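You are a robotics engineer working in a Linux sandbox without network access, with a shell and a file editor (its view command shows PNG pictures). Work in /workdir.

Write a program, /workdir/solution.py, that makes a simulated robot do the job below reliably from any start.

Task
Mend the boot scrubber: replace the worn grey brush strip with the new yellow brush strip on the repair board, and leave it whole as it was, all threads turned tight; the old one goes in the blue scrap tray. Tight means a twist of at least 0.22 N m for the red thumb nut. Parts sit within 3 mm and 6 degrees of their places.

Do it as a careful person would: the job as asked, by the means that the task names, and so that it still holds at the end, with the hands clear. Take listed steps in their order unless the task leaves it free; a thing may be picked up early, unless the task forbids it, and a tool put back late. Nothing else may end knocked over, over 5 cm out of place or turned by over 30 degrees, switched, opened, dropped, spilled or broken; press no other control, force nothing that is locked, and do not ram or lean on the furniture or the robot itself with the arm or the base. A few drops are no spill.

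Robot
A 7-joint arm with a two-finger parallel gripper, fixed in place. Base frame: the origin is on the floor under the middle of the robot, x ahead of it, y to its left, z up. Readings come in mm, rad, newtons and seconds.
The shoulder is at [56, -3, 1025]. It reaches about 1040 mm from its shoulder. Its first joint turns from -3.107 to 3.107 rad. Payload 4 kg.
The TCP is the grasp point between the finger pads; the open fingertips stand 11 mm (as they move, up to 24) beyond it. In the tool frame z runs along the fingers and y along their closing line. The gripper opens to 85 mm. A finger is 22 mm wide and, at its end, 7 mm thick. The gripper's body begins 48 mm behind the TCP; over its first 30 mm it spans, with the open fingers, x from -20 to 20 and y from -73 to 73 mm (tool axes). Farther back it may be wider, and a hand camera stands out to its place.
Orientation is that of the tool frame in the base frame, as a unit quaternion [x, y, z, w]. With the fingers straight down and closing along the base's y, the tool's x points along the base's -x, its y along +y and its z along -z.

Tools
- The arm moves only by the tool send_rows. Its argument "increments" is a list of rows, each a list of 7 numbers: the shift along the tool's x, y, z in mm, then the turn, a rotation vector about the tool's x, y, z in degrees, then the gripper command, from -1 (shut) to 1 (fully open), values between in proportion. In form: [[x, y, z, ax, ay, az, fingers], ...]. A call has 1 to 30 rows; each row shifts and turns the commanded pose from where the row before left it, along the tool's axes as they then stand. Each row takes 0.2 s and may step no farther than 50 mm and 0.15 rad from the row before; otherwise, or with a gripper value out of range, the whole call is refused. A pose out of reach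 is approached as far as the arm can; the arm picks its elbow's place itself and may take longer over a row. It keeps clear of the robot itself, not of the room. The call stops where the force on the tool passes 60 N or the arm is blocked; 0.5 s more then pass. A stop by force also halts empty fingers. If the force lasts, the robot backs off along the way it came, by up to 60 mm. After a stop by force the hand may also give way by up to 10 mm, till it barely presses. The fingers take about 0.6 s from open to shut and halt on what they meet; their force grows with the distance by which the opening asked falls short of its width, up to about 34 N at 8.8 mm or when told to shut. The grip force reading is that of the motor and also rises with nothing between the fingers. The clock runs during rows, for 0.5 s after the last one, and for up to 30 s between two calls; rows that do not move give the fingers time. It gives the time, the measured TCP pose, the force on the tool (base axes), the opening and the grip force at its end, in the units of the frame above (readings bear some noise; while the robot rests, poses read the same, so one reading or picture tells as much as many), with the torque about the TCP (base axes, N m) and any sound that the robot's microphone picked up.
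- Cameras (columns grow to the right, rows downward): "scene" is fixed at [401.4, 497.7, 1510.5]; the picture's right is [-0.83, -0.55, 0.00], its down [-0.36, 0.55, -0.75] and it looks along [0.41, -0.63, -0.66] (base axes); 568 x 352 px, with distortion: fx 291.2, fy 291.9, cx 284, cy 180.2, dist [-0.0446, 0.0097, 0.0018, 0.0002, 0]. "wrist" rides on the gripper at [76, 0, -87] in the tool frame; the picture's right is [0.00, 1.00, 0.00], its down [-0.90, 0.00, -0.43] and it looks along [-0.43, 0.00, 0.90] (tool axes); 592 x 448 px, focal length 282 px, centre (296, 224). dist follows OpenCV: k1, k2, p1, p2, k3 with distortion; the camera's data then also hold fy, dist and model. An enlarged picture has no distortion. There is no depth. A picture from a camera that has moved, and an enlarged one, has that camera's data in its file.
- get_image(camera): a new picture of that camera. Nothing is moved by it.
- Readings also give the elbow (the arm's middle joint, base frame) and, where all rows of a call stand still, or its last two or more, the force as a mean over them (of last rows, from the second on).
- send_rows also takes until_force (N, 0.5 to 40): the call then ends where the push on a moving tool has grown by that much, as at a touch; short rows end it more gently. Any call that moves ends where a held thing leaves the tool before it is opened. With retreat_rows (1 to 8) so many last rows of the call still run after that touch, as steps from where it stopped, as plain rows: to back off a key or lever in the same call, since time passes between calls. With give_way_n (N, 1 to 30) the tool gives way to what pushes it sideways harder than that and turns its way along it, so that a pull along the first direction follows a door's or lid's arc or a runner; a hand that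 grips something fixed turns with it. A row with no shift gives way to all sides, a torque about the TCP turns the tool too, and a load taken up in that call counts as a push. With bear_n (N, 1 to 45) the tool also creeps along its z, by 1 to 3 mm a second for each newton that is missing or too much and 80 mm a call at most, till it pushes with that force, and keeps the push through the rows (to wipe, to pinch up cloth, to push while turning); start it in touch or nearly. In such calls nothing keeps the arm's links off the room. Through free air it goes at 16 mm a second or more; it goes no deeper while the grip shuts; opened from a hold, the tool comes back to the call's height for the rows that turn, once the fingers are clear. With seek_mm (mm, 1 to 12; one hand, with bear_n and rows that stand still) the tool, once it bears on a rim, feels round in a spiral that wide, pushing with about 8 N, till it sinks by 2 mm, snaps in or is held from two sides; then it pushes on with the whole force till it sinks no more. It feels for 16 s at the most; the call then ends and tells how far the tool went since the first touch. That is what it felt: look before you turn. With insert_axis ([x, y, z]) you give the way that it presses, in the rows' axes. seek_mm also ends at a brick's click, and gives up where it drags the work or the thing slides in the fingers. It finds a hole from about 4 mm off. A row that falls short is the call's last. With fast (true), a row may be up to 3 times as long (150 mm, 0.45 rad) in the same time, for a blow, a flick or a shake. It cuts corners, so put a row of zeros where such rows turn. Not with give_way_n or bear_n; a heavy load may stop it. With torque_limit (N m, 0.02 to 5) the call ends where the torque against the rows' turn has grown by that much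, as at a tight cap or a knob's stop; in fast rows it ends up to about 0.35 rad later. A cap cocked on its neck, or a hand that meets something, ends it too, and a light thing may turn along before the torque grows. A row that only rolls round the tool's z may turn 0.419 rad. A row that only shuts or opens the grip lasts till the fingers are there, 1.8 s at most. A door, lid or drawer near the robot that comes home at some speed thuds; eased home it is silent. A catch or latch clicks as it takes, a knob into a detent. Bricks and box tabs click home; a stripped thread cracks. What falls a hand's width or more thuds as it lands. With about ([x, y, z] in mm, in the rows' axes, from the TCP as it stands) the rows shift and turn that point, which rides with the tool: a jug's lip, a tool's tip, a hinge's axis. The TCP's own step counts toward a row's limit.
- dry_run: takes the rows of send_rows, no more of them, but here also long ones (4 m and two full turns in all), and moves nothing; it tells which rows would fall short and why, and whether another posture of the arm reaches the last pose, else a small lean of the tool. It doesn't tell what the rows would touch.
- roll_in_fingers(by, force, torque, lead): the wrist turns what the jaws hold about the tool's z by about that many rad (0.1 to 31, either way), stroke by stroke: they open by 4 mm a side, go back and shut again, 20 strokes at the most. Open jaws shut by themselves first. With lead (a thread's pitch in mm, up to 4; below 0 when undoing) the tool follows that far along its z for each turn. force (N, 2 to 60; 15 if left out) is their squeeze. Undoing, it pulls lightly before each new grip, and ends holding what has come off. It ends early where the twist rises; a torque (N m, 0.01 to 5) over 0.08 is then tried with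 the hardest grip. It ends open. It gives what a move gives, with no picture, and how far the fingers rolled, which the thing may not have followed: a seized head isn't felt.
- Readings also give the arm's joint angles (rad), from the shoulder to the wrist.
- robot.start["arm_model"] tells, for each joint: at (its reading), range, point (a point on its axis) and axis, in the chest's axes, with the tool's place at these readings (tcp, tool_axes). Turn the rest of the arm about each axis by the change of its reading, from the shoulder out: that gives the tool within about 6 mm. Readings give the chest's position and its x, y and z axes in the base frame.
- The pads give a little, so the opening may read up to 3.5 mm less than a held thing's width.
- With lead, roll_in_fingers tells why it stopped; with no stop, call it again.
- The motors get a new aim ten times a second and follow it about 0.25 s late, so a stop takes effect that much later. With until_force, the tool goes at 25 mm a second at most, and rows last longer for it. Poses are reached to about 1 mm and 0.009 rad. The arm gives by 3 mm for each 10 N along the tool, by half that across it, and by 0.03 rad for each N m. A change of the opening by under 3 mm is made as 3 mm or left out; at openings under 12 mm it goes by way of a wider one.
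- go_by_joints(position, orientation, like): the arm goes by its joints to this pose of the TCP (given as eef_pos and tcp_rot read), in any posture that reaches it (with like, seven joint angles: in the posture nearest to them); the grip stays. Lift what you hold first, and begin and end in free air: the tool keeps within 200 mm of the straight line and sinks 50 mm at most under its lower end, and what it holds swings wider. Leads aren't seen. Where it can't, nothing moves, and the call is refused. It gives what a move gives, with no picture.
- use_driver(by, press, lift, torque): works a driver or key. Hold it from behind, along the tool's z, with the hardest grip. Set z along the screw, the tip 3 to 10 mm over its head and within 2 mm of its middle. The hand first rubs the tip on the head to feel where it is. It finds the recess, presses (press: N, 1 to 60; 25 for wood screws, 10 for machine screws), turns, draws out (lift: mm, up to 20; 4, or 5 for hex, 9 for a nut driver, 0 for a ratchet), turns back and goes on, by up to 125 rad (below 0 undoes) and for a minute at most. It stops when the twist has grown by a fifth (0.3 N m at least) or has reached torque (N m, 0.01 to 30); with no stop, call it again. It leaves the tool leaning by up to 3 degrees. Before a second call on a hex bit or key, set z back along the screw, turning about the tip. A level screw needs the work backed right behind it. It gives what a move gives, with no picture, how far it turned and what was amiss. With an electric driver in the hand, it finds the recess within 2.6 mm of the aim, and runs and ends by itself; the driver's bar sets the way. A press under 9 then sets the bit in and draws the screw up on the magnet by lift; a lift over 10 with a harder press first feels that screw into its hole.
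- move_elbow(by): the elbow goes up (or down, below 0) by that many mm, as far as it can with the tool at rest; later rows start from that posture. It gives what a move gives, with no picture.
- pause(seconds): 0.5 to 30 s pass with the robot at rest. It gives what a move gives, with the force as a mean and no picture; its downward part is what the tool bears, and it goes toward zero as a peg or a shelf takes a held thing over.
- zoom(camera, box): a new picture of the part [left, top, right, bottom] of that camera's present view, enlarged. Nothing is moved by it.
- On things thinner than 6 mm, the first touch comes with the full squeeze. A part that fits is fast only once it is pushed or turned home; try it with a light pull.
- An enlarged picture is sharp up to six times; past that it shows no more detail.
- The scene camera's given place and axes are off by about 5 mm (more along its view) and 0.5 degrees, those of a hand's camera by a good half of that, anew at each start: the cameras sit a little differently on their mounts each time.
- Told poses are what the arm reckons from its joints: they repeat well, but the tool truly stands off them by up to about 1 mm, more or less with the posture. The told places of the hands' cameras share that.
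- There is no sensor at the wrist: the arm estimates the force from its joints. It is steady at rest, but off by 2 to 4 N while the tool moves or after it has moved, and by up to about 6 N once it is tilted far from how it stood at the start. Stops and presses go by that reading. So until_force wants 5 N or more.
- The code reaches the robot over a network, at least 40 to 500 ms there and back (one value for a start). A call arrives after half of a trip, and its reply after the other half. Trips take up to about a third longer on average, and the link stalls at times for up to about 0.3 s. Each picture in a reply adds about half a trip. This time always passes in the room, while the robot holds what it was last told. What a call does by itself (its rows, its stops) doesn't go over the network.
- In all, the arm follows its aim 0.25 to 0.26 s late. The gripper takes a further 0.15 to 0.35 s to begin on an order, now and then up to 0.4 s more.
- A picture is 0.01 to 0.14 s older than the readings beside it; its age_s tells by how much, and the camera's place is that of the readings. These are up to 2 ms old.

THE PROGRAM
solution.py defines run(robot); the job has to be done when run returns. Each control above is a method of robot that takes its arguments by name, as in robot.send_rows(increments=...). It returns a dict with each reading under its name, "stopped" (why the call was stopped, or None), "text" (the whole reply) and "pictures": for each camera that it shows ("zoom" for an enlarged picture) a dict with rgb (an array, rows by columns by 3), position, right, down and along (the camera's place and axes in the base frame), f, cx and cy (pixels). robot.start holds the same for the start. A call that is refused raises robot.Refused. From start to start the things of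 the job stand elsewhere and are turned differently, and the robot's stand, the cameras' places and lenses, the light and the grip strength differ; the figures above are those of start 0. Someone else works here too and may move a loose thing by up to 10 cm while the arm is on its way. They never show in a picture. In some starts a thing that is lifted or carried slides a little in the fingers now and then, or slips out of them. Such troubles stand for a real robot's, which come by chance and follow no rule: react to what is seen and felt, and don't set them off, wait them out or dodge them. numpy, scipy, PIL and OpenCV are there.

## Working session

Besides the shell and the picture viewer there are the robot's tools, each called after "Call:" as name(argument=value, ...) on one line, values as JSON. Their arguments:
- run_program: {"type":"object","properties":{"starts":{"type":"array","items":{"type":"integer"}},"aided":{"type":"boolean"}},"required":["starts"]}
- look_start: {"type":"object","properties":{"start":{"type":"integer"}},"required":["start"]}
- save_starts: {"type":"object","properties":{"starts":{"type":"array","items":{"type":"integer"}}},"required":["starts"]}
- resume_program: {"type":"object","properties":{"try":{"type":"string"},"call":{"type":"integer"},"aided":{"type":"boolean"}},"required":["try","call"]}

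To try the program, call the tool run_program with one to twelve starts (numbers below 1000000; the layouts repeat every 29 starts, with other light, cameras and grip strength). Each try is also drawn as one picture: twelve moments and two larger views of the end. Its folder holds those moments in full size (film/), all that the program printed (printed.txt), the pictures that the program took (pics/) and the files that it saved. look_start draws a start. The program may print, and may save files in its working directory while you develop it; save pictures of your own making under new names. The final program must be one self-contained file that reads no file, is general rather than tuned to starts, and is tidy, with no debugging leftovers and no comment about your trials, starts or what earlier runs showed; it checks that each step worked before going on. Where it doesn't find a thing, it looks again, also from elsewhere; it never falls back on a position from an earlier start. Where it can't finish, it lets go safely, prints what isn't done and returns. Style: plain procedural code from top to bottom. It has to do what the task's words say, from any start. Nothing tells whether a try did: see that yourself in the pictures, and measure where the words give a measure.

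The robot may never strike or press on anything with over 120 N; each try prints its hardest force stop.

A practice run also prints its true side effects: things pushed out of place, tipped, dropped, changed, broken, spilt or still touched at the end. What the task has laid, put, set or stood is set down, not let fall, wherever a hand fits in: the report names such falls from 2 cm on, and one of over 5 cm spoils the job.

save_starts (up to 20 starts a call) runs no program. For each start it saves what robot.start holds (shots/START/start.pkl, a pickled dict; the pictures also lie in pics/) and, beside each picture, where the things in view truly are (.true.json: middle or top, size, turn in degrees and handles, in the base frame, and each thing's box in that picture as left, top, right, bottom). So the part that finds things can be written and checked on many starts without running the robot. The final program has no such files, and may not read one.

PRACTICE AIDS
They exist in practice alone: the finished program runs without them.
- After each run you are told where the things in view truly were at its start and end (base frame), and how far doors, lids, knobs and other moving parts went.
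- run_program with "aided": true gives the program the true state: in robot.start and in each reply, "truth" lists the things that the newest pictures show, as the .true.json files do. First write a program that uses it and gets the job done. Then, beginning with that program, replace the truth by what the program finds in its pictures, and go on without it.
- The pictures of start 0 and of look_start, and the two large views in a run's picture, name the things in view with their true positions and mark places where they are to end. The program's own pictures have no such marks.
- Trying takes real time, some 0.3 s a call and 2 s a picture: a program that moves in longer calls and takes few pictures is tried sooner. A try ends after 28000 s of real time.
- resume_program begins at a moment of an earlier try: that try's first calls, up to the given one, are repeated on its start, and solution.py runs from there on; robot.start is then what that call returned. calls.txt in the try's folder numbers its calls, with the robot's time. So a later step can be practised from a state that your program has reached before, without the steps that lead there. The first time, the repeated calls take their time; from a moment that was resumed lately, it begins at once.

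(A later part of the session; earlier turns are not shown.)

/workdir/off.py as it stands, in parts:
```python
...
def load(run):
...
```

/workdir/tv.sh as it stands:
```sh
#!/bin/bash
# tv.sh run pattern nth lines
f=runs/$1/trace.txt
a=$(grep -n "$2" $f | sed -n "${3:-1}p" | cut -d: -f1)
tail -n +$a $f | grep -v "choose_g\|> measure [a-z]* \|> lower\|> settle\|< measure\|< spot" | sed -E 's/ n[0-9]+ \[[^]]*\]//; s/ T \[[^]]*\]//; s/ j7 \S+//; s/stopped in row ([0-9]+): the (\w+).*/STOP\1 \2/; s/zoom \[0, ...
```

```bash
cd /workdir && grep -n "handle\|slipped" runs/026_start17/trace.txt | head -20; ./tv.sh 026_start17 "> handle left side brush put_in_seat" 1 400 | grep -v "would fall\|short" | head -130
```

```text
117:> handle right thumb nut put_aside
383:> handle left thumb nut put_aside
550:> handle right side brush put_aside
600:> handle left side brush put_aside
658:> handle worn strip put_in_tray
733:> handle new strip put_in_seat
842:> handle left side brush put_in_seat

> handle left side brush put_in_seat
 > pick_up left side brush
 > reach_for left side brush
 #309 t692 <723.1 -89.8 917.7|-90.3 -19.9 0.0> F [0.9, 0.3, -0.6] o 42.1
 #310 t694 <723.1 -89.7 917.5|-90.3 -19.9 0.0> F [0.8, 0.3, -0.7] o 45.4
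 #311 t696 <587.6 -134.9 918.5|-90.2 -14.9 -0.1> F [0.9, 1.0, -1.2] o 45.4
 #312 pic fit (<587.5 -134.7 832.2|-89.9 0.0 0.0>,1.00) truth [598.0, -134.0, 795.0] 0.0 0 [759.0, 831.0]
 #313 t698 <587.3 -134.9 918.2|-89.7 -14.9 -0.1> F [1.2, 0.7, -1.1] o 45.4
 #314 t701 <587.7 -135.0 863.7|-90.3 -15.3 0.0> F [-0.1, 2.2, -0.6] o 45.4 < lower 0.45
 #315 pic fit (<587.6 -134.4 832.5|-89.9 0.2 0.0>,1.00) truth [598.0, -134.0, 795.0] 0.0 0 [759.0, 831.0]
 #316 t704 <587.9 -134.5 841.3|-89.7 -14.9 -0.2> F [1.4, 1.2, 0.0] o 45.4 < lower -0.20
 #317 pic fit (<587.7 -134.5 832.1|-89.9 0.0 0.0>,1.00) truth [598.0, -134.0, 795.0] 0.0 0 [759.0, 831.0]
 #318 t707 <587.9 -134.4 841.6|-89.8 -14.9 -0.1> F [1.9, 1.5, -0.5] o 29.9
 #319 t710 <587.3 -134.2 965.9|-89.7 -14.9 -0.2> F [-0.9, 1.9, -4.1] o 29.9
 > put_in_seat left side brush
 > sight_frame left side brush
 #320 t712 <588.0 -133.7 972.8|-89.7 -14.9 -0.2> F [-0.4, 0.2, -4.1] o 29.9
 #321 t715 <750.2 -54.8 973.0|179.9 1.1 1.3> F [1.8, 0.8, -3.1] o 29.9
 > measure_frame 
 #322 pic fit (<750.1 -90.3 760.4|-0.1 0.0 0.0>,0.96)
 #323 t718 <749.8 -55.0 998.7|179.8 2.9 1.5> F [0.0, 0.9, -4.8] o 29.9
 #324 t725 <750.0 -17.4 999.1|40.3 -1.8 -2.1> F [-1.0, 2.1, -3.8] o 29.9
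 #325 t732 <750.0 5.0 998.5|179.9 2.7 -0.1> F [0.1, 0.9, -4.6] o 29.9
 > slide_on_brush <750.2 4.7 858.4|179.9 0.0 0.0>
 > line_up <750.2 4.7 858.4|179.9 0.0 0.0> 84.00
 #326 t735 <750.0 5.1 958.7|180.0 0.0 -0.5> F [1.0, 2.2, -4.1] o 29.9 < lower -0.19
 #327 pic fit (<752.4 5.5 949.3|179.7 14.8 -0.5>,0.94) truth [761.0, -4.0, 913.0] -90.0 15 [853.0, 974.0]
 #328 t737 <750.3 3.9 952.4|-179.7 -0.7 0.1> F [1.3, 0.8, -2.9] o 29.9 < lower 0.26
 < line_up <750.3 4.4 868.1|-179.9 -14.8 -180.0>
 #329 t739 <748.4 4.3 951.6|-176.1 -0.6 0.1> F [-1.2, 1.2, -0.9] o 29.9 out of reach, approached as far as the arm can: row 1 (row 1: joint 7 
 #330 t740 <747.3 4.7 951.7|-173.9 -0.0 0.3> F [0.2, 1.2, 0.3] o 29.9 out of reach, approached as far as the arm can: row 1 (row 1: joint 7  < lower 64.56
 > feel_in 
 #331 t758 <748.6 9.1 949.9|-173.9 -0.6 0.3> F [-2.4, 0.6, 3.2] o 29.9 out of reach, approached as far as the arm can: row 2 (row 2: joint 7 the tool went since the first touch: [1.0, 4.8, -1.9]
 #332 t759 <748.7 9.1 949.9|-173.9 -0.5 0.3> F [-2.3, 0.5, 3.2] o 29.9 out of reach, approached as far as the arm can: row 1 (row 1: joint 7 
 #333 t760 <748.3 9.2 949.9|-172.4 -0.0 0.3> F [-1.1, -0.2, 3.2] o 29.9 out of reach, approached as far as the arm can: row 1 (row 1: joint 7  < lower 85.76
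 > sits_right left side brush
 #334 pic fit (<751.9 10.0 940.2|-172.4 6.5 0.3>,0.99) truth [757.0, 1.0, 904.0] -82.0 7 [856.0, 951.0]
 < sits_right False
 > sight_frame left side brush
 #335 t762 <747.3 10.1 975.1|-172.4 1.7 0.5> F [-0.1, 1.2, -3.0] o 29.9 out of reach, approached as far as the arm can: row 4 (row 4: joint 7 
 #336 t764 <748.7 -55.2 988.8|-180.0 2.6 1.5> F [-0.1, 1.0, -4.8] o 29.9
 > measure_frame 
 #337 pic fit (<749.4 -90.4 760.4|-0.2 0.0 0.0>,0.97)
 #338 t766 <748.6 -54.8 988.1|-179.9 2.6 1.5> F [0.2, 0.8, -4.8] o 29.9 out of reach, approached as far as the arm can: row 1 (row 1: joint 7 
 #339 t767 <747.4 -54.5 988.2|-178.5 2.5 1.5> F [1.2, 0.3, -4.2] o 29.9 out of reach, approached as far as the arm can: row 1 (row 1: joint 7 
 #340 t768 <746.0 -54.4 987.8|-176.9 3.1 1.5> F [1.4, 0.7, -4.8] o 29.9 out of reach, approached as far as the arm can: row 1 (row 1: joint 7 
 > slide_on_brush <749.1 4.5 858.4|179.8 0.0 0.0>
 > line_up <749.1 4.5 858.4|179.8 0.0 0.0> 84.00
 #341 t770 <745.0 -54.0 986.7|-175.7 3.0 1.5> F [1.0, 1.1, -4.9] o 29.9 out of reach, approached as far as the arm can: row 1 (row 1: joint 7 
 #342 t771 <743.6 -53.7 986.6|-174.4 3.2 2.0> F [0.5, 0.6, -5.0] o 29.9 out of reach, approached as far as the arm can: row 1 (row 1: joint 7  < lower 27.46
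 #343 pic fit (<747.8 -52.8 977.6|-174.1 10.3 2.0>,0.97) truth [755.0, -63.0, 941.0] -84.0 10 [887.0, 994.0]
 #344 t773 <742.7 -53.6 985.5|-173.5 3.3 1.8> F [0.4, 1.1, -3.7] o 29.9 out of reach, approached as far as the arm can: row 1 (row 1: joint 7 
 #345 t774 <741.6 -52.9 985.9|-172.5 3.5 2.2> F [-0.4, 2.0, -5.0] o 29.9 out of reach, approached as far as the arm can: row 1 (row 1: joint 7  < lower 33.86
 #346 t776 <744.8 -19.1 964.5|-176.6 1.2 0.8> F [-0.3, 1.4, -4.7] o 29.9
 #347 t777 <746.1 -5.6 958.0|-178.2 -0.1 0.3> F [2.3, 1.0, -4.2] o 29.9
 #348 t778 <746.3 0.6 954.6|-179.7 -0.8 0.2> F [0.7, 1.9, -3.6] o 29.9
 < line_up <746.5 3.7 868.0|179.7 -7.1 -180.0>
 #349 t780 <743.9 0.9 951.5|-173.2 -0.5 0.1> F [1.1, 1.7, -4.1] o 29.9 out of reach, approached as far as the arm can: row 2 (row 2: joint 7 
 #350 t781 <743.0 0.3 952.2|-171.9 0.2 0.2> F [0.6, 1.2, -4.0] o 29.9 out of reach, approached as far as the arm can: row 1 (row 1: joint 7  < lower 65.16
 > feel_in 
 #351 t790 <745.1 4.0 934.3|-171.9 -0.8 0.1> F [0.2, 1.5, -1.2] o 29.9 out of reach, approached as far as the arm can: row 2 (row 2: joint 7 the tool went since the first touch: [2.4, 2.9, -15.0] stopped in row 2: it sank and bear
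 #352 t791 <744.3 4.5 933.0|-170.5 -0.9 0.0> F [0.2, 1.6, -2.0] o 29.9 out of reach, approached as far as the arm can: row 1 (row 1: joint 7 
 #353 t792 <743.1 3.8 932.7|-169.2 -0.4 0.2> F [1.5, 1.2, -2.3] o 29.9 out of reach, approached as far as the arm can: row 1 (row 1: joint 7  < lower 68.66
 > sits_right left side brush
 #354 pic fit (<747.3 5.0 922.4|-169.2 1.6 0.2>,1.00) truth [750.0, -5.0, 886.0] -79.0 2 [846.0, 925.0]
 < sits_right False
 > sight_frame left side brush
 #355 t794 <742.4 3.9 943.3|-169.2 -0.0 0.5> F [3.0, 0.5, -3.5] o 29.9 out of reach, approached as far as the arm can: row 2 (row 2: joint 7 
 #356 t796 <744.0 -56.3 976.1|179.3 0.7 0.5> F [-1.0, 1.6, -4.6] o 29.9
 > measure_frame 
 #357 pic fit (<749.7 -90.2 760.4|-0.2 0.0 0.0>,0.95)
 #358 t798 <744.1 -56.0 976.0|179.4 0.7 0.5> F [-1.0, 1.5, -4.5] o 29.9 out of reach, approached as far as the arm can: row 1 (row 1: joint 7 
 #359 t799 <743.4 -55.9 975.5|-179.1 1.1 0.4> F [-0.6, 0.6, -4.6] o 29.9 out of reach, approached as far as the arm can: row 1 (row 1: joint 7 
 #360 t801 <741.9 -54.4 974.6|-177.2 1.1 0.3> F [1.1, 0.3, -3.3] o 29.9 out of reach, approached as far as the arm can: row 1 (row 1: joint 7 
 > slide_on_brush <748.8 3.8 858.4|-179.8 0.0 0.0>
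 > line_up <748.8 3.8 858.4|-179.8 0.0 0.0> 84.00
 #361 t802 <740.3 -54.5 974.2|-175.9 1.4 0.4> F [1.0, -0.5, -3.4] o 29.9 out of reach, approached as far as the arm can: row 1 (row 1: joint 7 
 #362 t803 <739.6 -54.8 973.4|-174.7 1.4 0.5> F [1.1, -0.2, -3.9] o 29.9 out of reach, approached as far as the arm can: row 1 (row 1: joint 7  < lower 14.36
 #363 pic fit (<744.3 -54.4 963.6|-174.7 4.1 0.5>,0.99) truth [748.0, -63.0, 927.0] -84.0 4 [883.0, 970.0]
 #364 t805 <738.3 -54.6 973.5|-173.6 2.1 0.7> F [1.1, 0.2, -4.3] o 29.9 out of reach, approached as far as the arm can: row 1 (row 1: joint 7 
 #365 t806 <737.9 -54.1 973.2|-172.9 2.0 0.6> F [0.3, -0.8, -3.5] o 29.9 out of reach, approached as far as the arm can: row 1 (row 1: joint 7  < lower 20.63
 #366 t808 <741.3 -19.6 961.0|-176.3 0.2 0.4> F [-0.4, 1.8, -4.5] o 29.9
 #367 t810 <743.9 -4.5 955.5|-178.3 -0.7 0.2> F [0.5, 1.8, -4.7] o 29.9
 #368 t811 <743.7 -0.8 953.7|-178.9 -1.5 -0.0> F [0.0, 1.4, -3.4] o 29.9
 < line_up <744.8 3.7 868.6|-179.8 -2.7 180.0>
 #369 t812 <743.3 0.2 952.6|-175.2 -1.0 -0.2> F [0.6, 0.6, -3.6] o 29.9 out of reach, approached as far as the arm can: row 1 (row 1: joint 7 
 #370 t814 <742.5 -0.7 951.3|-173.5 -1.1 -0.2> F [0.6, 1.3, -3.9] o 29.9 out of reach, approached as far as the arm can: row 1 (row 1: joint 7  < lower 63.73
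 > feel_in 
 #371 t825 <746.0 2.3 883.8|-173.3 -2.0 -0.9> F [0.7, 0.4, -3.3] o 29.9 out of reach, approached as far as the arm can: row 2 (row 2: joint 7 the tool went since the first touch: [4.5, 2.0, -65.5] stopped in row 2: it sank and bea
 #372 t826 <745.2 2.5 883.9|-169.9 -1.3 -0.9> F [2.5, 1.4, -2.8] o 31.0 out of reach, approached as far as the arm can: row 2 (row 2: joint 7 
 #373 t828 <744.5 2.8 883.9|-169.0 -1.0 -0.8> F [4.9, 2.3, -2.5] o 31.3 out of reach, approached as far as the arm can: row 1 (row 1: joint 7  < lower 19.33
 > sits_right left side brush
 #374 pic fit (<749.2 3.7 873.8|-172.0 1.0 -0.9>,1.00) truth [751.0, -5.0, 836.0] -82.0 1 [798.0, 875.0]
 < sits_right False
 > sight_frame left side brush
 #375 t830 <743.8 2.6 892.2|-168.1 -1.1 -0.8> F [6.5, 1.0, -5.3] o 31.3 out of reach, approached as far as the arm can: row 2 (row 2: joint 7 
 #376 t832 <742.4 -31.0 958.8|-176.0 -0.1 -1.6> F [1.8, 18.6, -3.8] o 31.7 out of reach, approached as far as the arm can: row 4 (row 4: joint 7 
 > measure_frame 
 #377 pic fit (<748.4 -93.7 760.4|0.0 0.0 0.0>,0.55)
 > find_frame 
 #378 t834 <740.5 -47.4 983.4|-177.8 1.1 0.1> F [0.0, 0.5, -2.6] o 30.2 out of reach, approached as far as the arm can: row 3 (row 3: joint 7 
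 #379 t835 <739.6 -47.1 982.9|-175.6 1.9 0.3> F [-0.2, 0.2, -4.1] o 30.2 out of reach, approached as far as the arm can: row 1 (row 1: joint 7 
 #380 pic search -> (<747.7 -88.2 786.4|-0.2 0.0 0.0>,0.79)
 > measure_frame 
 #381 pic fit (<749.2 -90.7 760.4|-0.1 0.0 0.0>,0.95)
 #382 t838 <741.3 -52.1 977.7|-178.3 0.9 0.5> F [-0.1, 1.2, -4.6] o 30.2 out of reach, approached as far as the arm can: row 1 (row 1: joint 7 
 > measure_frame 
 #383 pic fit (<749.2 -90.5 760.4|-0.1 0.0 0.0>,0.94)
 #384 t840 <740.5 -51.7 976.6|-177.2 1.3 0.3> F [0.6, 1.4, -3.8] o 30.2 out of reach, approached as far as the arm can: row 1 (row 1: joint 7 
 #385 t841 <739.4 -52.6 976.1|-175.8 1.4 0.4> F [0.8, 1.7, -4.0] o 30.2 out of reach, approached as far as the arm can: row 1 (row 1: joint 7 
 > slide_on_brush <748.1 5.1 858.4|179.5 0.0 0.0>
 > line_up <748.1 5.1 858.4|179.5 0.0 0.0> 84.00
 #386 t842 <738.2 -50.9 975.5|-174.5 1.4 0.5> F [1.0, 1.2, -4.0] o 30.2 out of reach, approached as far as the arm can: row 1 (row 1: joint 7 
 #387 t844 <736.7 -50.6 975.6|-173.5 1.8 0.4> F [1.5, 1.6, -4.7] o 30.2 out of reach, approached as far as the arm can: row 1 (row 1: joint 7  < lower 16.03
 #388 pic fit (<743.3 -49.9 957.5|-173.7 4.2 0.4>,0.93) truth [747.0, -54.0, 921.0] -83.0 9 [875.0, 966.0]
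 #389 t846 <735.8 -50.1 974.4|-172.4 2.0 0.8> F [0.2, 1.8, -4.2] o 30.2 out of reach, approached as far as the arm can: row 1 (row 1: joint 7 
 #390 t847 <734.6 -50.8 974.4|-171.7 2.3 0.6> F [0.9, 0.9, -4.5] o 30.2 out of reach, approached as far as the arm can: row 1 (row 1: joint 7  < lower 13.44
 #391 t848 <739.6 -16.9 966.9|-175.6 0.2 0.4> F [1.0, 1.6, -4.3] o 30.2
 #392 t850 <741.5 -4.3 963.2|-178.1 -0.6 -0.0> F [-0.4, 1.7, -4.0] o 30.2
 #393 t851 <742.4 1.8 962.0|-179.1 -0.6 -0.0> F [0.9, 2.0, -4.6] o 30.2
 < line_up <742.9 5.0 877.0|179.8 -2.4 180.0>
 #394 t852 <740.4 2.0 958.9|-172.4 -0.7 -0.0> F [1.6, 0.7, -4.5] o 30.2 out of reach, approached as far as the arm can: row 2 (row 2: joint 7 
 #395 t854 <738.4 2.5 958.5|-171.1 -0.2 -0.0> F [0.9, 0.5, -3.6] o 30.2 out of reach, approached as far as the arm can: row 1 (row 1: joint 7  < lower 62.54
 > feel_in 
 #396 t869 <745.1 2.2 894.3|-171.1 -1.0 0.1> F [-0.3, 1.2, -3.2] o 29.9 out of reach, approached as far as the arm can: row 2 (row 2: joint 7 the tool went since the first touch: [6.5, -0.3, -63.3] stopped in row 2: it sank and be
 #397 t870 <745.0 2.4 894.4|-167.3 -1.1 0.5> F [2.4, -0.1, -1.7] o 29.9 out of reach, approached as far as the arm can: row 1 (row 1: joint 7 
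 #398 t871 <744.4 2.3 894.8|-166.3 -0.5 0.4> F [3.6, 1.1, 0.8] o 29.9 out of reach, approached as far as the arm can: row 1 (row 1: joint 7  < lower 21.84
 > sits_right left side brush
 #399 pic fit (<750.3 4.0 877.6|-166.4 -0.8 0.4>,1.00) truth [752.0, -5.0, 840.0] -76.0 1 [802.0, 878.0]
```

```bash
cd /workdir && ./tv.sh 026_start17 "LOCATED left side" 1 4000 | grep -v "would fall\|short" | head -50 | cut -c1-200; grep -c "would fall\|short" runs/026_start17/trace.txt; grep -n "^ *cpu" runs/026_start17/trace.txt
```

```text
 LOCATED left side brush <748.5 3.9 881.3|-137.8 -0.2 -0.0> c [755.1 -3.5 845.3] tilt 0 z 808.9 881.7 | truth [757.0, -2.0, 840.0] 2 [801.0, 880.0] cpu 9
 > pick_up left side brush
 > reach_for left side brush
 #424 t908 <720.1 -50.9 1014.0|-164.1 6.6 2.4> F [1.0, 0.2, 0.4] o 44.3
 #425 t910 <720.0 -50.8 1014.0|-164.1 6.6 2.4> F [1.1, 0.2, 0.3] o 44.3 out of reach, approached as far as the arm can: row 1 (row 1: joint 7 
 #426 pic fit (<748.1 4.3 881.2|-137.6 -0.0 -0.0>,0.43)
 > find left side brush
 #427 t912 <719.1 -51.4 1013.0|-163.6 6.6 2.5> F [0.6, 0.6, -0.8] o 44.3 out of reach, approached as far as the arm can: row 1 (row 1: joint 7 
 #428 pic
 > spot left side brush [748.46, 3.93, 881.31] 200 search -> (<752.5 -2.1 832.4|-136.0 0.0 0.0>,0.55) search -> (<740.5 -6.1 858.4|-136.0 0.0 0.0>,0.54) fit (<753.2 -2.9 832.4|-137.6 0.0 0.0>,0.53)
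 #429 t914 <718.5 -50.6 1013.1|-163.1 6.8 2.9> F [0.3, 0.8, -1.7] o 44.3 out of reach, approached as far as the arm can: row 1 (row 1: joint 7 
 #430 pic
 > spot left side brush [748.46, 3.93, 881.31] 200 search -> (<752.5 -2.1 832.4|-136.0 0.0 0.0>,0.54) search -> (<738.5 -8.1 858.4|-136.0 0.0 0.0>,0.53) fit (<753.4 -3.1 832.4|-137.6 0.0 0.0>,0.53)
 #431 t916 <718.5 -50.5 1013.1|-163.1 6.8 2.9> F [0.2, 0.9, -1.7] o 44.3 out of reach, approached as far as the arm can: row 1 (row 1: joint 7 
 #432 pic
 > spot left side brush [748.46, 3.93, 881.31] 200 search -> (<752.5 -2.1 832.4|-136.0 0.0 0.0>,0.55) search -> (<740.5 -6.1 858.4|-136.0 0.0 0.0>,0.54) fit (<753.4 -3.1 832.4|-137.6 0.0 0.0>,0.53)
 #433 t919 <717.0 -50.9 1012.3|-162.6 7.2 2.8> F [0.4, 0.1, -1.6] o 44.3 out of reach, approached as far as the arm can: row 1 (row 1: joint 7 
 #434 pic
 > spot left side brush [748.46, 3.93, 881.31] 200 search -> (<752.5 -2.1 832.4|-136.0 0.0 0.0>,0.55) search -> (<746.5 -0.1 858.4|-136.0 0.0 0.0>,0.55) fit (<747.8 -1.6 858.4|-137.6 0.0 0.0>,0.49)
 #435 t921 <717.0 -50.9 1012.5|-162.6 7.2 2.8> F [0.5, 0.3, -1.6] o 44.3 out of reach, approached as far as the arm can: row 1 (row 1: joint 7 
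 #436 pic
 > spot left side brush [748.46, 3.93, 881.31] 200 search -> (<708.5 -96.1 832.4|-92.0 0.0 0.0>,0.53) search -> (<718.5 -26.1 858.4|-140.0 0.0 0.0>,0.53) fit (<709.5 -95.4 832.4|-90.8 0.0 0.0>,0.46)
 #437 t923 <715.3 -50.7 1012.5|-162.1 7.2 2.8> F [0.1, 0.0, -0.2] o 44.3 out of reach, approached as far as the arm can: row 1 (row 1: joint 7 
 #438 pic
 > spot left side brush [724.44, 119.49, 760.42] 200 search -> (<748.4 -6.5 832.4|-140.0 0.0 0.0>,0.53) search -> (<742.4 -6.5 858.4|-140.0 0.0 0.0>,0.53) fit (<749.1 -7.3 832.4|-137.6 0.0 0.0>,0.56) 
 #439 t926 <714.7 -51.2 1011.3|-162.1 7.2 2.7> F [-0.1, -0.2, 0.4] o 44.3 out of reach, approached as far as the arm can: row 1 (row 1: joint 7 
 #440 pic fit (<749.3 -7.4 832.5|-137.5 0.0 0.0>,0.55)
 > find left side brush
 #441 t928 <714.2 -51.2 1010.4|-161.6 7.3 2.8> F [-0.4, 0.1, -0.2] o 44.3 out of reach, approached as far as the arm can: row 1 (row 1: joint 7 
 #442 pic
 > spot left side brush [749.13, -7.26, 832.42] 200 search -> (<751.1 -3.3 832.4|-136.0 0.0 0.0>,0.54) search -> (<745.1 -3.3 858.4|-140.0 0.0 0.0>,0.53) fit (<752.2 -4.4 832.4|-137.5 0.0 0.0>,0.55)
 #443 t930 <713.7 -51.9 1010.6|-161.6 7.3 2.8> F [-0.3, 0.3, -0.6] o 44.3 out of reach, approached as far as the arm can: row 1 (row 1: joint 7 
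 #444 pic
 > spot left side brush [749.13, -7.26, 832.42] 200 search -> (<705.1 -93.3 832.4|92.0 0.0 0.0>,0.54) search -> (<697.1 -73.3 858.4|92.0 0.0 0.0>,0.51) fit (<709.1 -95.7 832.4|89.1 0.0 0.0>,0.47)
 #445 t932 <713.7 -51.9 1010.5|-161.1 7.3 2.8> F [-0.3, 0.5, -0.5] o 44.3 out of reach, approached as far as the arm can: row 1 (row 1: joint 7 
 #446 pic
 > spot left side brush [749.13, -7.26, 832.42] 200 search -> (<661.1 -89.3 832.4|-92.0 0.0 0.0>,0.53) search -> (<717.1 -27.3 858.4|-140.0 0.0 0.0>,0.53) fit (<715.4 -31.1 858.4|-137.6 0.0 0.0>,0.42)
 #447 t935 <712.9 -52.4 1009.4|-161.1 7.3 2.8> F [-0.2, 0.9, -1.0] o 44.3 out of reach, approached as far as the arm can: row 1 (row 1: joint 7 
 #448 pic
 > spot left side brush [749.13, -7.26, 832.42] 200 search -> (<747.1 -7.3 832.4|-140.0 0.0 0.0>,0.52) search -> (<741.1 -7.3 858.4|-140.0 0.0 0.0>,0.54) fit (<741.4 -7.6 858.4|-137.6 0.0 0.0>,0.47)
 #449 t937 <711.5 -52.4 1009.4|-160.6 7.8 3.0> F [0.3, -0.4, -1.6] o 44.3 out of reach, approached as far as the arm can: row 1 (row 1: joint 7 
 #450 pic
 > spot left side brush [749.13, -7.26, 832.42] 200 search -> (<707.1 -99.3 832.4|-92.0 0.0 0.0>,0.54) search -> (<741.1 -7.3 858.4|-140.0 0.0 0.0>,0.53) fit (<709.1 -96.2 832.4|-91.0 0.0 0.0>,0.45)
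 #451 t939 <711.5 -52.4 1009.7|-160.6 7.7 3.1> F [0.3, -0.3, -1.6] o 44.3 out of reach, approached as far as the arm can: row 1 (row 1: joint 7 
 #452 pic
 > spot left side brush [724.44, 119.49, 760.42] 200 search -> (<754.4 -2.5 832.4|-140.0 0.0 0.0>,0.51) search -> (<742.4 -6.5 858.4|-140.0 0.0 0.0>,0.51) fit (<742.7 -6.7 858.4|-137.5 0.0 0.0>,0.47)
 #453 t942 <711.5 -52.4 1009.7|-160.6 7.7 3.1> F [0.4, -0.4, -1.6] o 44.3 out of reach, approached as far as the arm can: row 1 (row 1: joint 7 
 #454 pic
 > spot left side brush [723.95, -300.51, 760.42] 200 search -> (<708.0 -100.5 832.4|-92.0 0.0 0.0>,0.52) search -> (<698.0 -100.5 858.4|92.0 0.0 0.0>,0.50) fit (<708.5 -103.0 832.4|-90.6 0.0 0.0>,0.2
5850
7765:    cpu 23
```

```bash
cd /workdir && ./tv.sh 026_start4 "> put_in_seat new strip" 1 62 | cut -c1-200
```

```text
 > put_in_seat new strip
 > sight_frame new strip
 #252 t489 <596.4 -2.0 924.7|-6.2 -20.1 -0.1> F [-0.4, -2.1, -1.6] o 35.9
 #253 t492 <673.2 -189.2 924.4|-89.6 -20.4 -0.2> F [-0.4, 0.3, -1.9] o 35.9
 > measure_frame 
 #254 pic fit (<700.3 -189.6 760.1|0.0 0.0 0.0>,0.91)
 #255 t494 <673.0 -189.4 918.4|-90.3 -19.9 0.3> F [0.2, -1.1, -0.7] o 35.9
 > slide_in_strip <673.3 -189.6 786.1|90.0 0.0 0.0>
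 > line_up <673.3 -189.6 786.1|90.0 0.0 0.0> 37.00
 #256 t498 <672.7 -189.3 843.4|-89.7 -19.9 -0.2> F [-0.3, -0.3, -2.5] o 35.9 < lower 0.35
 #257 pic fit (<672.8 -189.1 825.9|-89.7 -0.5 -0.2>,1.00) truth [673.0, -190.0, 825.0] -90.0 1 [805.0, 846.0]
 #258 t499 <673.3 -189.6 840.2|-90.3 -19.5 -0.0> F [-0.5, -0.1, -1.4] o 35.9 < lower -0.42
 < line_up <673.1 -189.9 803.6|-90.0 -19.3 180.0>
 #259 t500 <673.6 -190.7 828.8|-89.8 -19.4 -0.0> F [0.1, -2.5, -2.5] o 35.9 < lower 0.18
 #260 pic fit (<673.7 -190.4 811.1|-89.7 -0.0 -0.0>,1.00) truth [673.0, -191.0, 810.0] -90.0 0 [791.0, 830.0]
 > line_up <673.3 -189.6 786.1|90.0 0.0 0.0> 8.00
 #261 t502 <672.6 -189.2 819.1|-89.8 -19.4 -0.0> F [-0.8, -0.9, 0.0] o 35.9 < lower 0.35
 #262 pic fit (<672.8 -189.1 801.2|-89.7 -0.1 -0.0>,1.00) truth [673.0, -190.0, 801.0] -90.0 0 [781.0, 820.0]
 #263 t504 <673.2 -189.9 811.6|-90.3 -19.4 0.1> F [-0.9, -2.1, 0.5] o 35.9 < lower -0.39
 < line_up <673.0 -189.7 804.0|-90.1 -19.3 180.0>
 #264 t505 <673.5 -189.8 804.5|-90.4 -19.5 0.1> F [-1.8, 0.7, 7.7] o 35.9 < lower 4.51
 #265 pic fit (<673.8 -189.6 787.0|-90.2 0.1 0.1>,1.00) truth [674.0, -190.0, 786.0] -90.0 0 [767.0, 806.0]
 > sits_right new strip
 #266 pic fit (<673.8 -189.6 787.0|-90.2 0.1 0.1>,1.00) truth [674.0, -190.0, 786.0] -90.0 0 [767.0, 806.0]
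 < sits_right True
 #267 t508 <673.5 -189.8 804.5|-90.2 -19.4 0.0> F [-1.1, 0.4, 2.7] o 42.4
 #268 t510 <672.5 -190.4 913.6|-90.4 -19.5 0.1> F [-1.0, -0.9, 1.0] o 42.0
 > sits_right new strip
 #269 pic fit (<673.5 -189.2 787.1|-90.2 -0.8 0.1>,0.99) truth [674.0, -190.0, 786.0] -90.0 0 [767.0, 806.0]
 < sits_right False
 < put_in_seat False
 > stand_up new strip
 > locate new strip
 #270 t511 <672.2 -190.3 918.1|-90.2 -19.4 0.0> F [-0.6, -0.1, 0.8] o 42.4
 #271 t515 <624.2 -189.2 1005.0|0.1 -20.0 -0.1> F [-0.8, 0.4, 0.1] o 42.0
 #272 zoom [13, 0, 576, 426]
 #273 t517 <622.2 -18.7 1005.7|-0.1 -20.0 0.4> F [1.2, -2.5, 0.1] o 42.0
 #274 zoom [28, 0, 592, 427]
 #275 t520 <443.9 -189.9 1005.8|0.3 -45.0 -0.4> F [2.0, -0.5, -0.4] o 42.0
 #276 zoom [64, 0, 525, 348]
 #277 t523 <623.6 -358.3 1003.7|0.2 -20.1 0.3> F [-0.2, -1.2, 0.3] o 42.0
 #278 zoom [0, 0, 564, 427]
 #279 t526 <704.2 -189.9 1004.9|-0.2 -9.8 -0.2> F [-1.2, -2.7, 1.0] o 42.0
 #280 zoom [17, 19, 571, 437] fit_to_rays -> (<673.6 -188.9 788.5|89.8 1.0 0.6>,0.78)
 #281 t532 <623.1 -189.1 1004.9|-0.2 -20.1 -0.1> F [1.0, -1.7, -0.9] o 42.0
 #282 zoom [104, 47, 486, 336]
 #283 t534 <623.3 -19.6 1005.5|0.2 -19.9 -0.0> F [0.6, -0.5, 1.4] o 42.0
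 #284 zoom [211, 48, 592, 336]
 #285 t537 <443.6 -189.1 1004.8|-0.3 -44.9 0.5> F [2.8, -2.3, 1.6] o 42.0
 #286 zoom [139, 28, 454, 266]
 #287 t540 <623.5 -359.1 1005.3|0.4 -20.0 -0.3> F [-0.8, -2.3, 1.9] o 42.0
 #288 zoom [0, 45, 383, 335]
 #289 t543 <704.2 -189.3 1005.6|-0.1 -10.2 -0.1> F [2.0, -1.4, 0.2] o 42.0
 #290 zoom [108, 85, 482, 368] fit_to_rays -> (<673.9 -189.8 788.4|-90.2 -0.3 0.1>,0.78)
 LOCATED new strip <673.9 -189.8 788.4|-90.2 -0.3 0.1> c [ 673.9 -189.8 789.4] tilt 0 z 769.9 808.8 | truth [674.0, -190.0, 786.0] 0 [767.0, 806.0] cpu 9
 > pick_up new strip
 > reach_for new strip
 #291 t548 <704.1 -189.5 1005.8|0.0 -10.2 -0.1> F [1.9, -1.5, 0.2] o 42.0
 #292 t552 <673.5 -189.8 918.8|-90.5 -19.6 0.2> F [-1.3, -3.7, 0.6] o 42.0
 #293 pic fit (<673.7 -189.4 787.0|-90.2 -0.6 0.0>,1.00) truth [674.0, -190.0, 786.0] -90.0 0 [767.0, 806.0]
 #294 t554 <673.6 -188.6 917.4|-90.4 -20.1 -0.0> F [0.6, -1.9, 0.5] o 42.0
```

```bash
cd /workdir && cat > tmp/j7.py <<'E'
import re,sys,numpy as np,glob
for run in sorted(glob.glob('runs/026*'))+sorted(glob.glob('runs/023*')):
    t=open(run+'/trace.txt').read()
    r=np.array([[float(x) for x in m] for m in re.findall(r'#\d+ t\d+ n\d+ \[[^]]*\] <(\S+) (\S+) (\S+)\|(\S+) (\S+) (\S+)> F .*? j7 (\S+)',t)])
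    h=(r[:,3]-np.degrees(np.arctan2(r[:,1],r[:,0]-60))+180)%360-180; j=np.degrees(r[:,6])
    d=(h+j+180)%360-180
    print(run,len(r),'h+j7',np.percentile(d,[0,1,50,99,100]).round(),'j7 range',j.min().round(),j.max().round(),'h',h.min().round(),h.max().round(), 'oor',t.count('out of reach'))
E
python3 tmp/j7.py; python3 - <<'E'
import pickle
s=pickle.load(open('/workdir/shots/0/start.pkl','rb')); print([j['range'] for j in s['arm_model']['joints']] if 'joints' in s['arm_model'] else s['arm_model'])
E
```

```text
runs/026_start17 624 h+j7 [-171. -170.   27.  131.  153.] j7 range -172.0 177.0 h -180.0 180.0 oor 359
runs/026_start23 480 h+j7 [-179. -176.   12.  178.  180.] j7 range -172.0 144.0 h -176.0 165.0 oor 5
runs/026_start3 404 h+j7 [-180. -171.   -4.  174.  177.] j7 range -175.0 175.0 h -179.0 175.0 oor 0
runs/026_start4 446 h+j7 [-168. -165.    7.  145.  177.] j7 range -171.0 123.0 h -172.0 121.0 oor 1
runs/023_start0 363 h+j7 [-179. -173.  -24.  151.  169.] j7 range -170.0 144.0 h -171.0 159.0 oor 0
runs/023_start17 238 h+j7 [-171. -171.   -6.  133.  153.] j7 range -176.0 176.0 h -180.0 180.0 oor 19
runs/023_start23 388 h+j7 [-179. -179.   -9.  179.  180.] j7 range -175.0 144.0 h -176.0 165.0 oor 0
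runs/023_start3 354 h+j7 [-176. -175.  -43.  171.  177.] j7 range -174.0 166.0 h -180.0 175.0 oor 0
runs/023_start4 386 h+j7 [-178. -168.   -3.  144.  167.] j7 range -171.0 124.0 h -172.0 121.0 oor 1
runs/023_start9 393 h+j7 [-179. -177.  -13.  152.  172.] j7 range -172.0 146.0 h -176.0 121.0 oor 0
{'at': [-0.87371, 0.22916, -1.51756, 1.47864, 0.22899, 1.64794, 2.51589], 'range': [[-3.05433, 3.05433], [-2.19911, 2.19911], [-3.05433, 3.05433], [0.03491, 2.53073], [-3.05433, 3.05433], [-2.04204, 2.04204], [-3.05433, 3.05433]], 'point': [[60.0, 0.0, -128.4], [55.9, -3.5, 0.0], [81.7, -44.2, 204.9], [108.6, -75.9, 411.2], [273.5, 50.5, 428.8], [359.1, 112.4, 437.0], [359.0, 112.7, 269.6]], 'axis': [[0.0, 0.0, 1.0], [0.7668, 0.6419, 0.0], [-0.1459, 0.1742, -0.9738], [-0.5834, 0.7798, 0.2269], [-0.809, -0.5827, -0.0776], [-0.5845, 0.8114, 0.0006], [0.0, -0.0008, 1.0]], 'slides': [False, False, False, False, False, False, False], 'tcp': [359.0, 112.8, 127.5], 'tool_axes': [[-1.0, 0.0014, 0.0], [0.0014, 1.0, 0.0008], [0.0, 0.0008, -1.0]]}
```

```bash
cd /workdir && sed -i 's/d=(h+j+180)/d=(h-j+180)/; s/h+j7/h-j7/' tmp/j7.py && python3 tmp/j7.py; grep -n "out of reach" runs/026_start23/trace.txt runs/026_start4/trace.txt | cut -c1-260;  grep -n "go_by\|#[0-9] " runs/026_start23/trace.txt | head -4 | cut -c1-200; grep -n -A12 "> handle left side brush put_in" runs/026_start3/trace.txt | grep j7 | cut -c1-200 | tail -1;  grep -A60 "> handle left side brush put_in" runs/026_start3/trace.txt | grep j7 | cut -c1-200 | tail -1
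```

```text
runs/026_start17 624 h-j7 [-75. -20.  26.  51.  51.] j7 range -172.0 177.0 h -180.0 180.0 oor 359
runs/026_start23 480 h-j7 [-38. -37.  18.  48.  69.] j7 range -172.0 144.0 h -176.0 165.0 oor 5
runs/026_start3 404 h-j7 [-36. -32.  13.  38.  52.] j7 range -175.0 175.0 h -179.0 175.0 oor 0
runs/026_start4 446 h-j7 [-63. -38.   5.  30.  34.] j7 range -171.0 123.0 h -172.0 121.0 oor 1
runs/023_start0 363 h-j7 [-33. -31.  12.  39.  44.] j7 range -170.0 144.0 h -171.0 159.0 oor 0
runs/023_start17 238 h-j7 [-13. -13.   3.  23.  24.] j7 range -176.0 176.0 h -180.0 180.0 oor 19
runs/023_start23 388 h-j7 [-40. -38.  15.  49.  62.] j7 range -175.0 144.0 h -176.0 165.0 oor 0
runs/023_start3 354 h-j7 [-32. -29.  11.  51.  57.] j7 range -174.0 166.0 h -180.0 175.0 oor 0
runs/023_start4 386 h-j7 [-25. -23.   5.  36.  41.] j7 range -171.0 124.0 h -172.0 121.0 oor 1
runs/023_start9 393 h-j7 [-32. -31.  15.  37.  38.] j7 range -172.0 146.0 h -176.0 121.0 oor 0
runs/026_start23/trace.txt:942:      #357 t613 n9 [-153.6, 154.7, -92.0, -0.1, 25.0, -0.2] <361.5 50.1 1004.8|0.1 -41.0 -0.1> F [3.0, 2.4, -0.6] T [-0.15, 0.39, -0.31] o 84.8 j7 -0.49 out of reach, approached as far as the arm can: row 7 (row 7: joint 4 
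runs/026_start23/trace.txt:953:      #367 t630 n9 [-153.6, 153.8, -91.5, 0.1, 25.2, 0.1] <389.2 45.2 1003.6|-0.3 -42.2 0.3> F [0.3, 2.4, -0.2] T [-0.12, 0.08, -0.18] o 84.8 j7 -1.34 out of reach, approached as far as the arm can: row 8 (row 8: joint 4 
runs/026_start23/trace.txt:1024:      #426 t687 n6 [-73.5, 0.5, -73.3, 0.0, 0.0, -0.0] <420.9 -359.2 971.1|-89.8 44.6 0.5> F [-0.1, 1.6, 0.4] T [0.08, -0.28, -0.02] o 84.8 j7 -0.92 out of reach, approached as far as the arm can: row 4 (row 4: joint 6 
runs/026_start23/trace.txt:1057:      #454 t728 n7 [44.1, 0.5, -3.8, 0.2, -44.9, -0.4] <488.3 -321.0 1002.6|0.7 28.8 0.1> F [-0.9, -0.9, 2.8] T [0.26, -0.61, 0.14] o 42.4 j7 0.52 out of reach, approached as far as the arm can: row 6 (row 6: joint 6 
runs/026_start23/trace.txt:1070:      #459 t741 n14 [-84.8, -0.1, -121.9, 0.0, 0.0, 0.0] <460.5 -320.9 1000.0|0.2 34.8 -0.2> F [-0.9, 0.2, -1.7] T [0.2, -0.72, 0.2] o 30.1 j7 0.59 out of reach, approached as far as the arm can: row 12 (row 12: joint 
runs/026_start4/trace.txt:1075:        #389 t707 n2 [0.0, 0.0, 0.0, 0.0, 0.0, 0.0] <698.6 -93.7 888.2|179.7 -12.3 1.4> F [-2.8, -2.5, -0.6] T [0.29, -0.33, -0.13] o 30.0 j7 -2.94 out of reach, approached as far as the arm can: row 2 (row 2: joint 4, the tool w
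2:  #1 t1 n1 [0.0, 0.0, 0.0, 0.0, 0.0, 0.0] <448.4 104.0 1125.6|179.9 0.1 -0.1> F [0.0, 0.1, 0.0] T [-0.02, -0.02, 0.0] o 85.1 j7 2.51
4:    #2 t9 n1 [0, 0, 0, 0, 0, 0] <599.9 -80.2 1099.7|0.1 -19.9 -0.0> F [-0.1, 3.9, 0.2] T [-0.38, 0.05, -0.06] o 85.1 j7 0.17
5:    #3 get_image 
6:    #4 zoom [0, 0, 592, 448]
826-      #305 t596 n2 [-0.5, 0.6, -0.1, -0.0, -0.0, -0.2] <488.6 -104.8 917.4|-90.0 -15.0 0.0> F [0.7, -1.3, 0.2] T [0.14, 0.14, -0.3] o 42.3 j7 -1.62
        #322 t635 n11 [-12.5, -0.3, 46.1, 0.0, 0.1, -0.0] <650.0 54.2 932.6|-179.8 -15.2 -0.0> F [-0.7, 0.9, -2.4] T [0.04, -0.19, 0.0] o 30.0 j7 3.05 stopped in row 3: the force on the tool changed b
```

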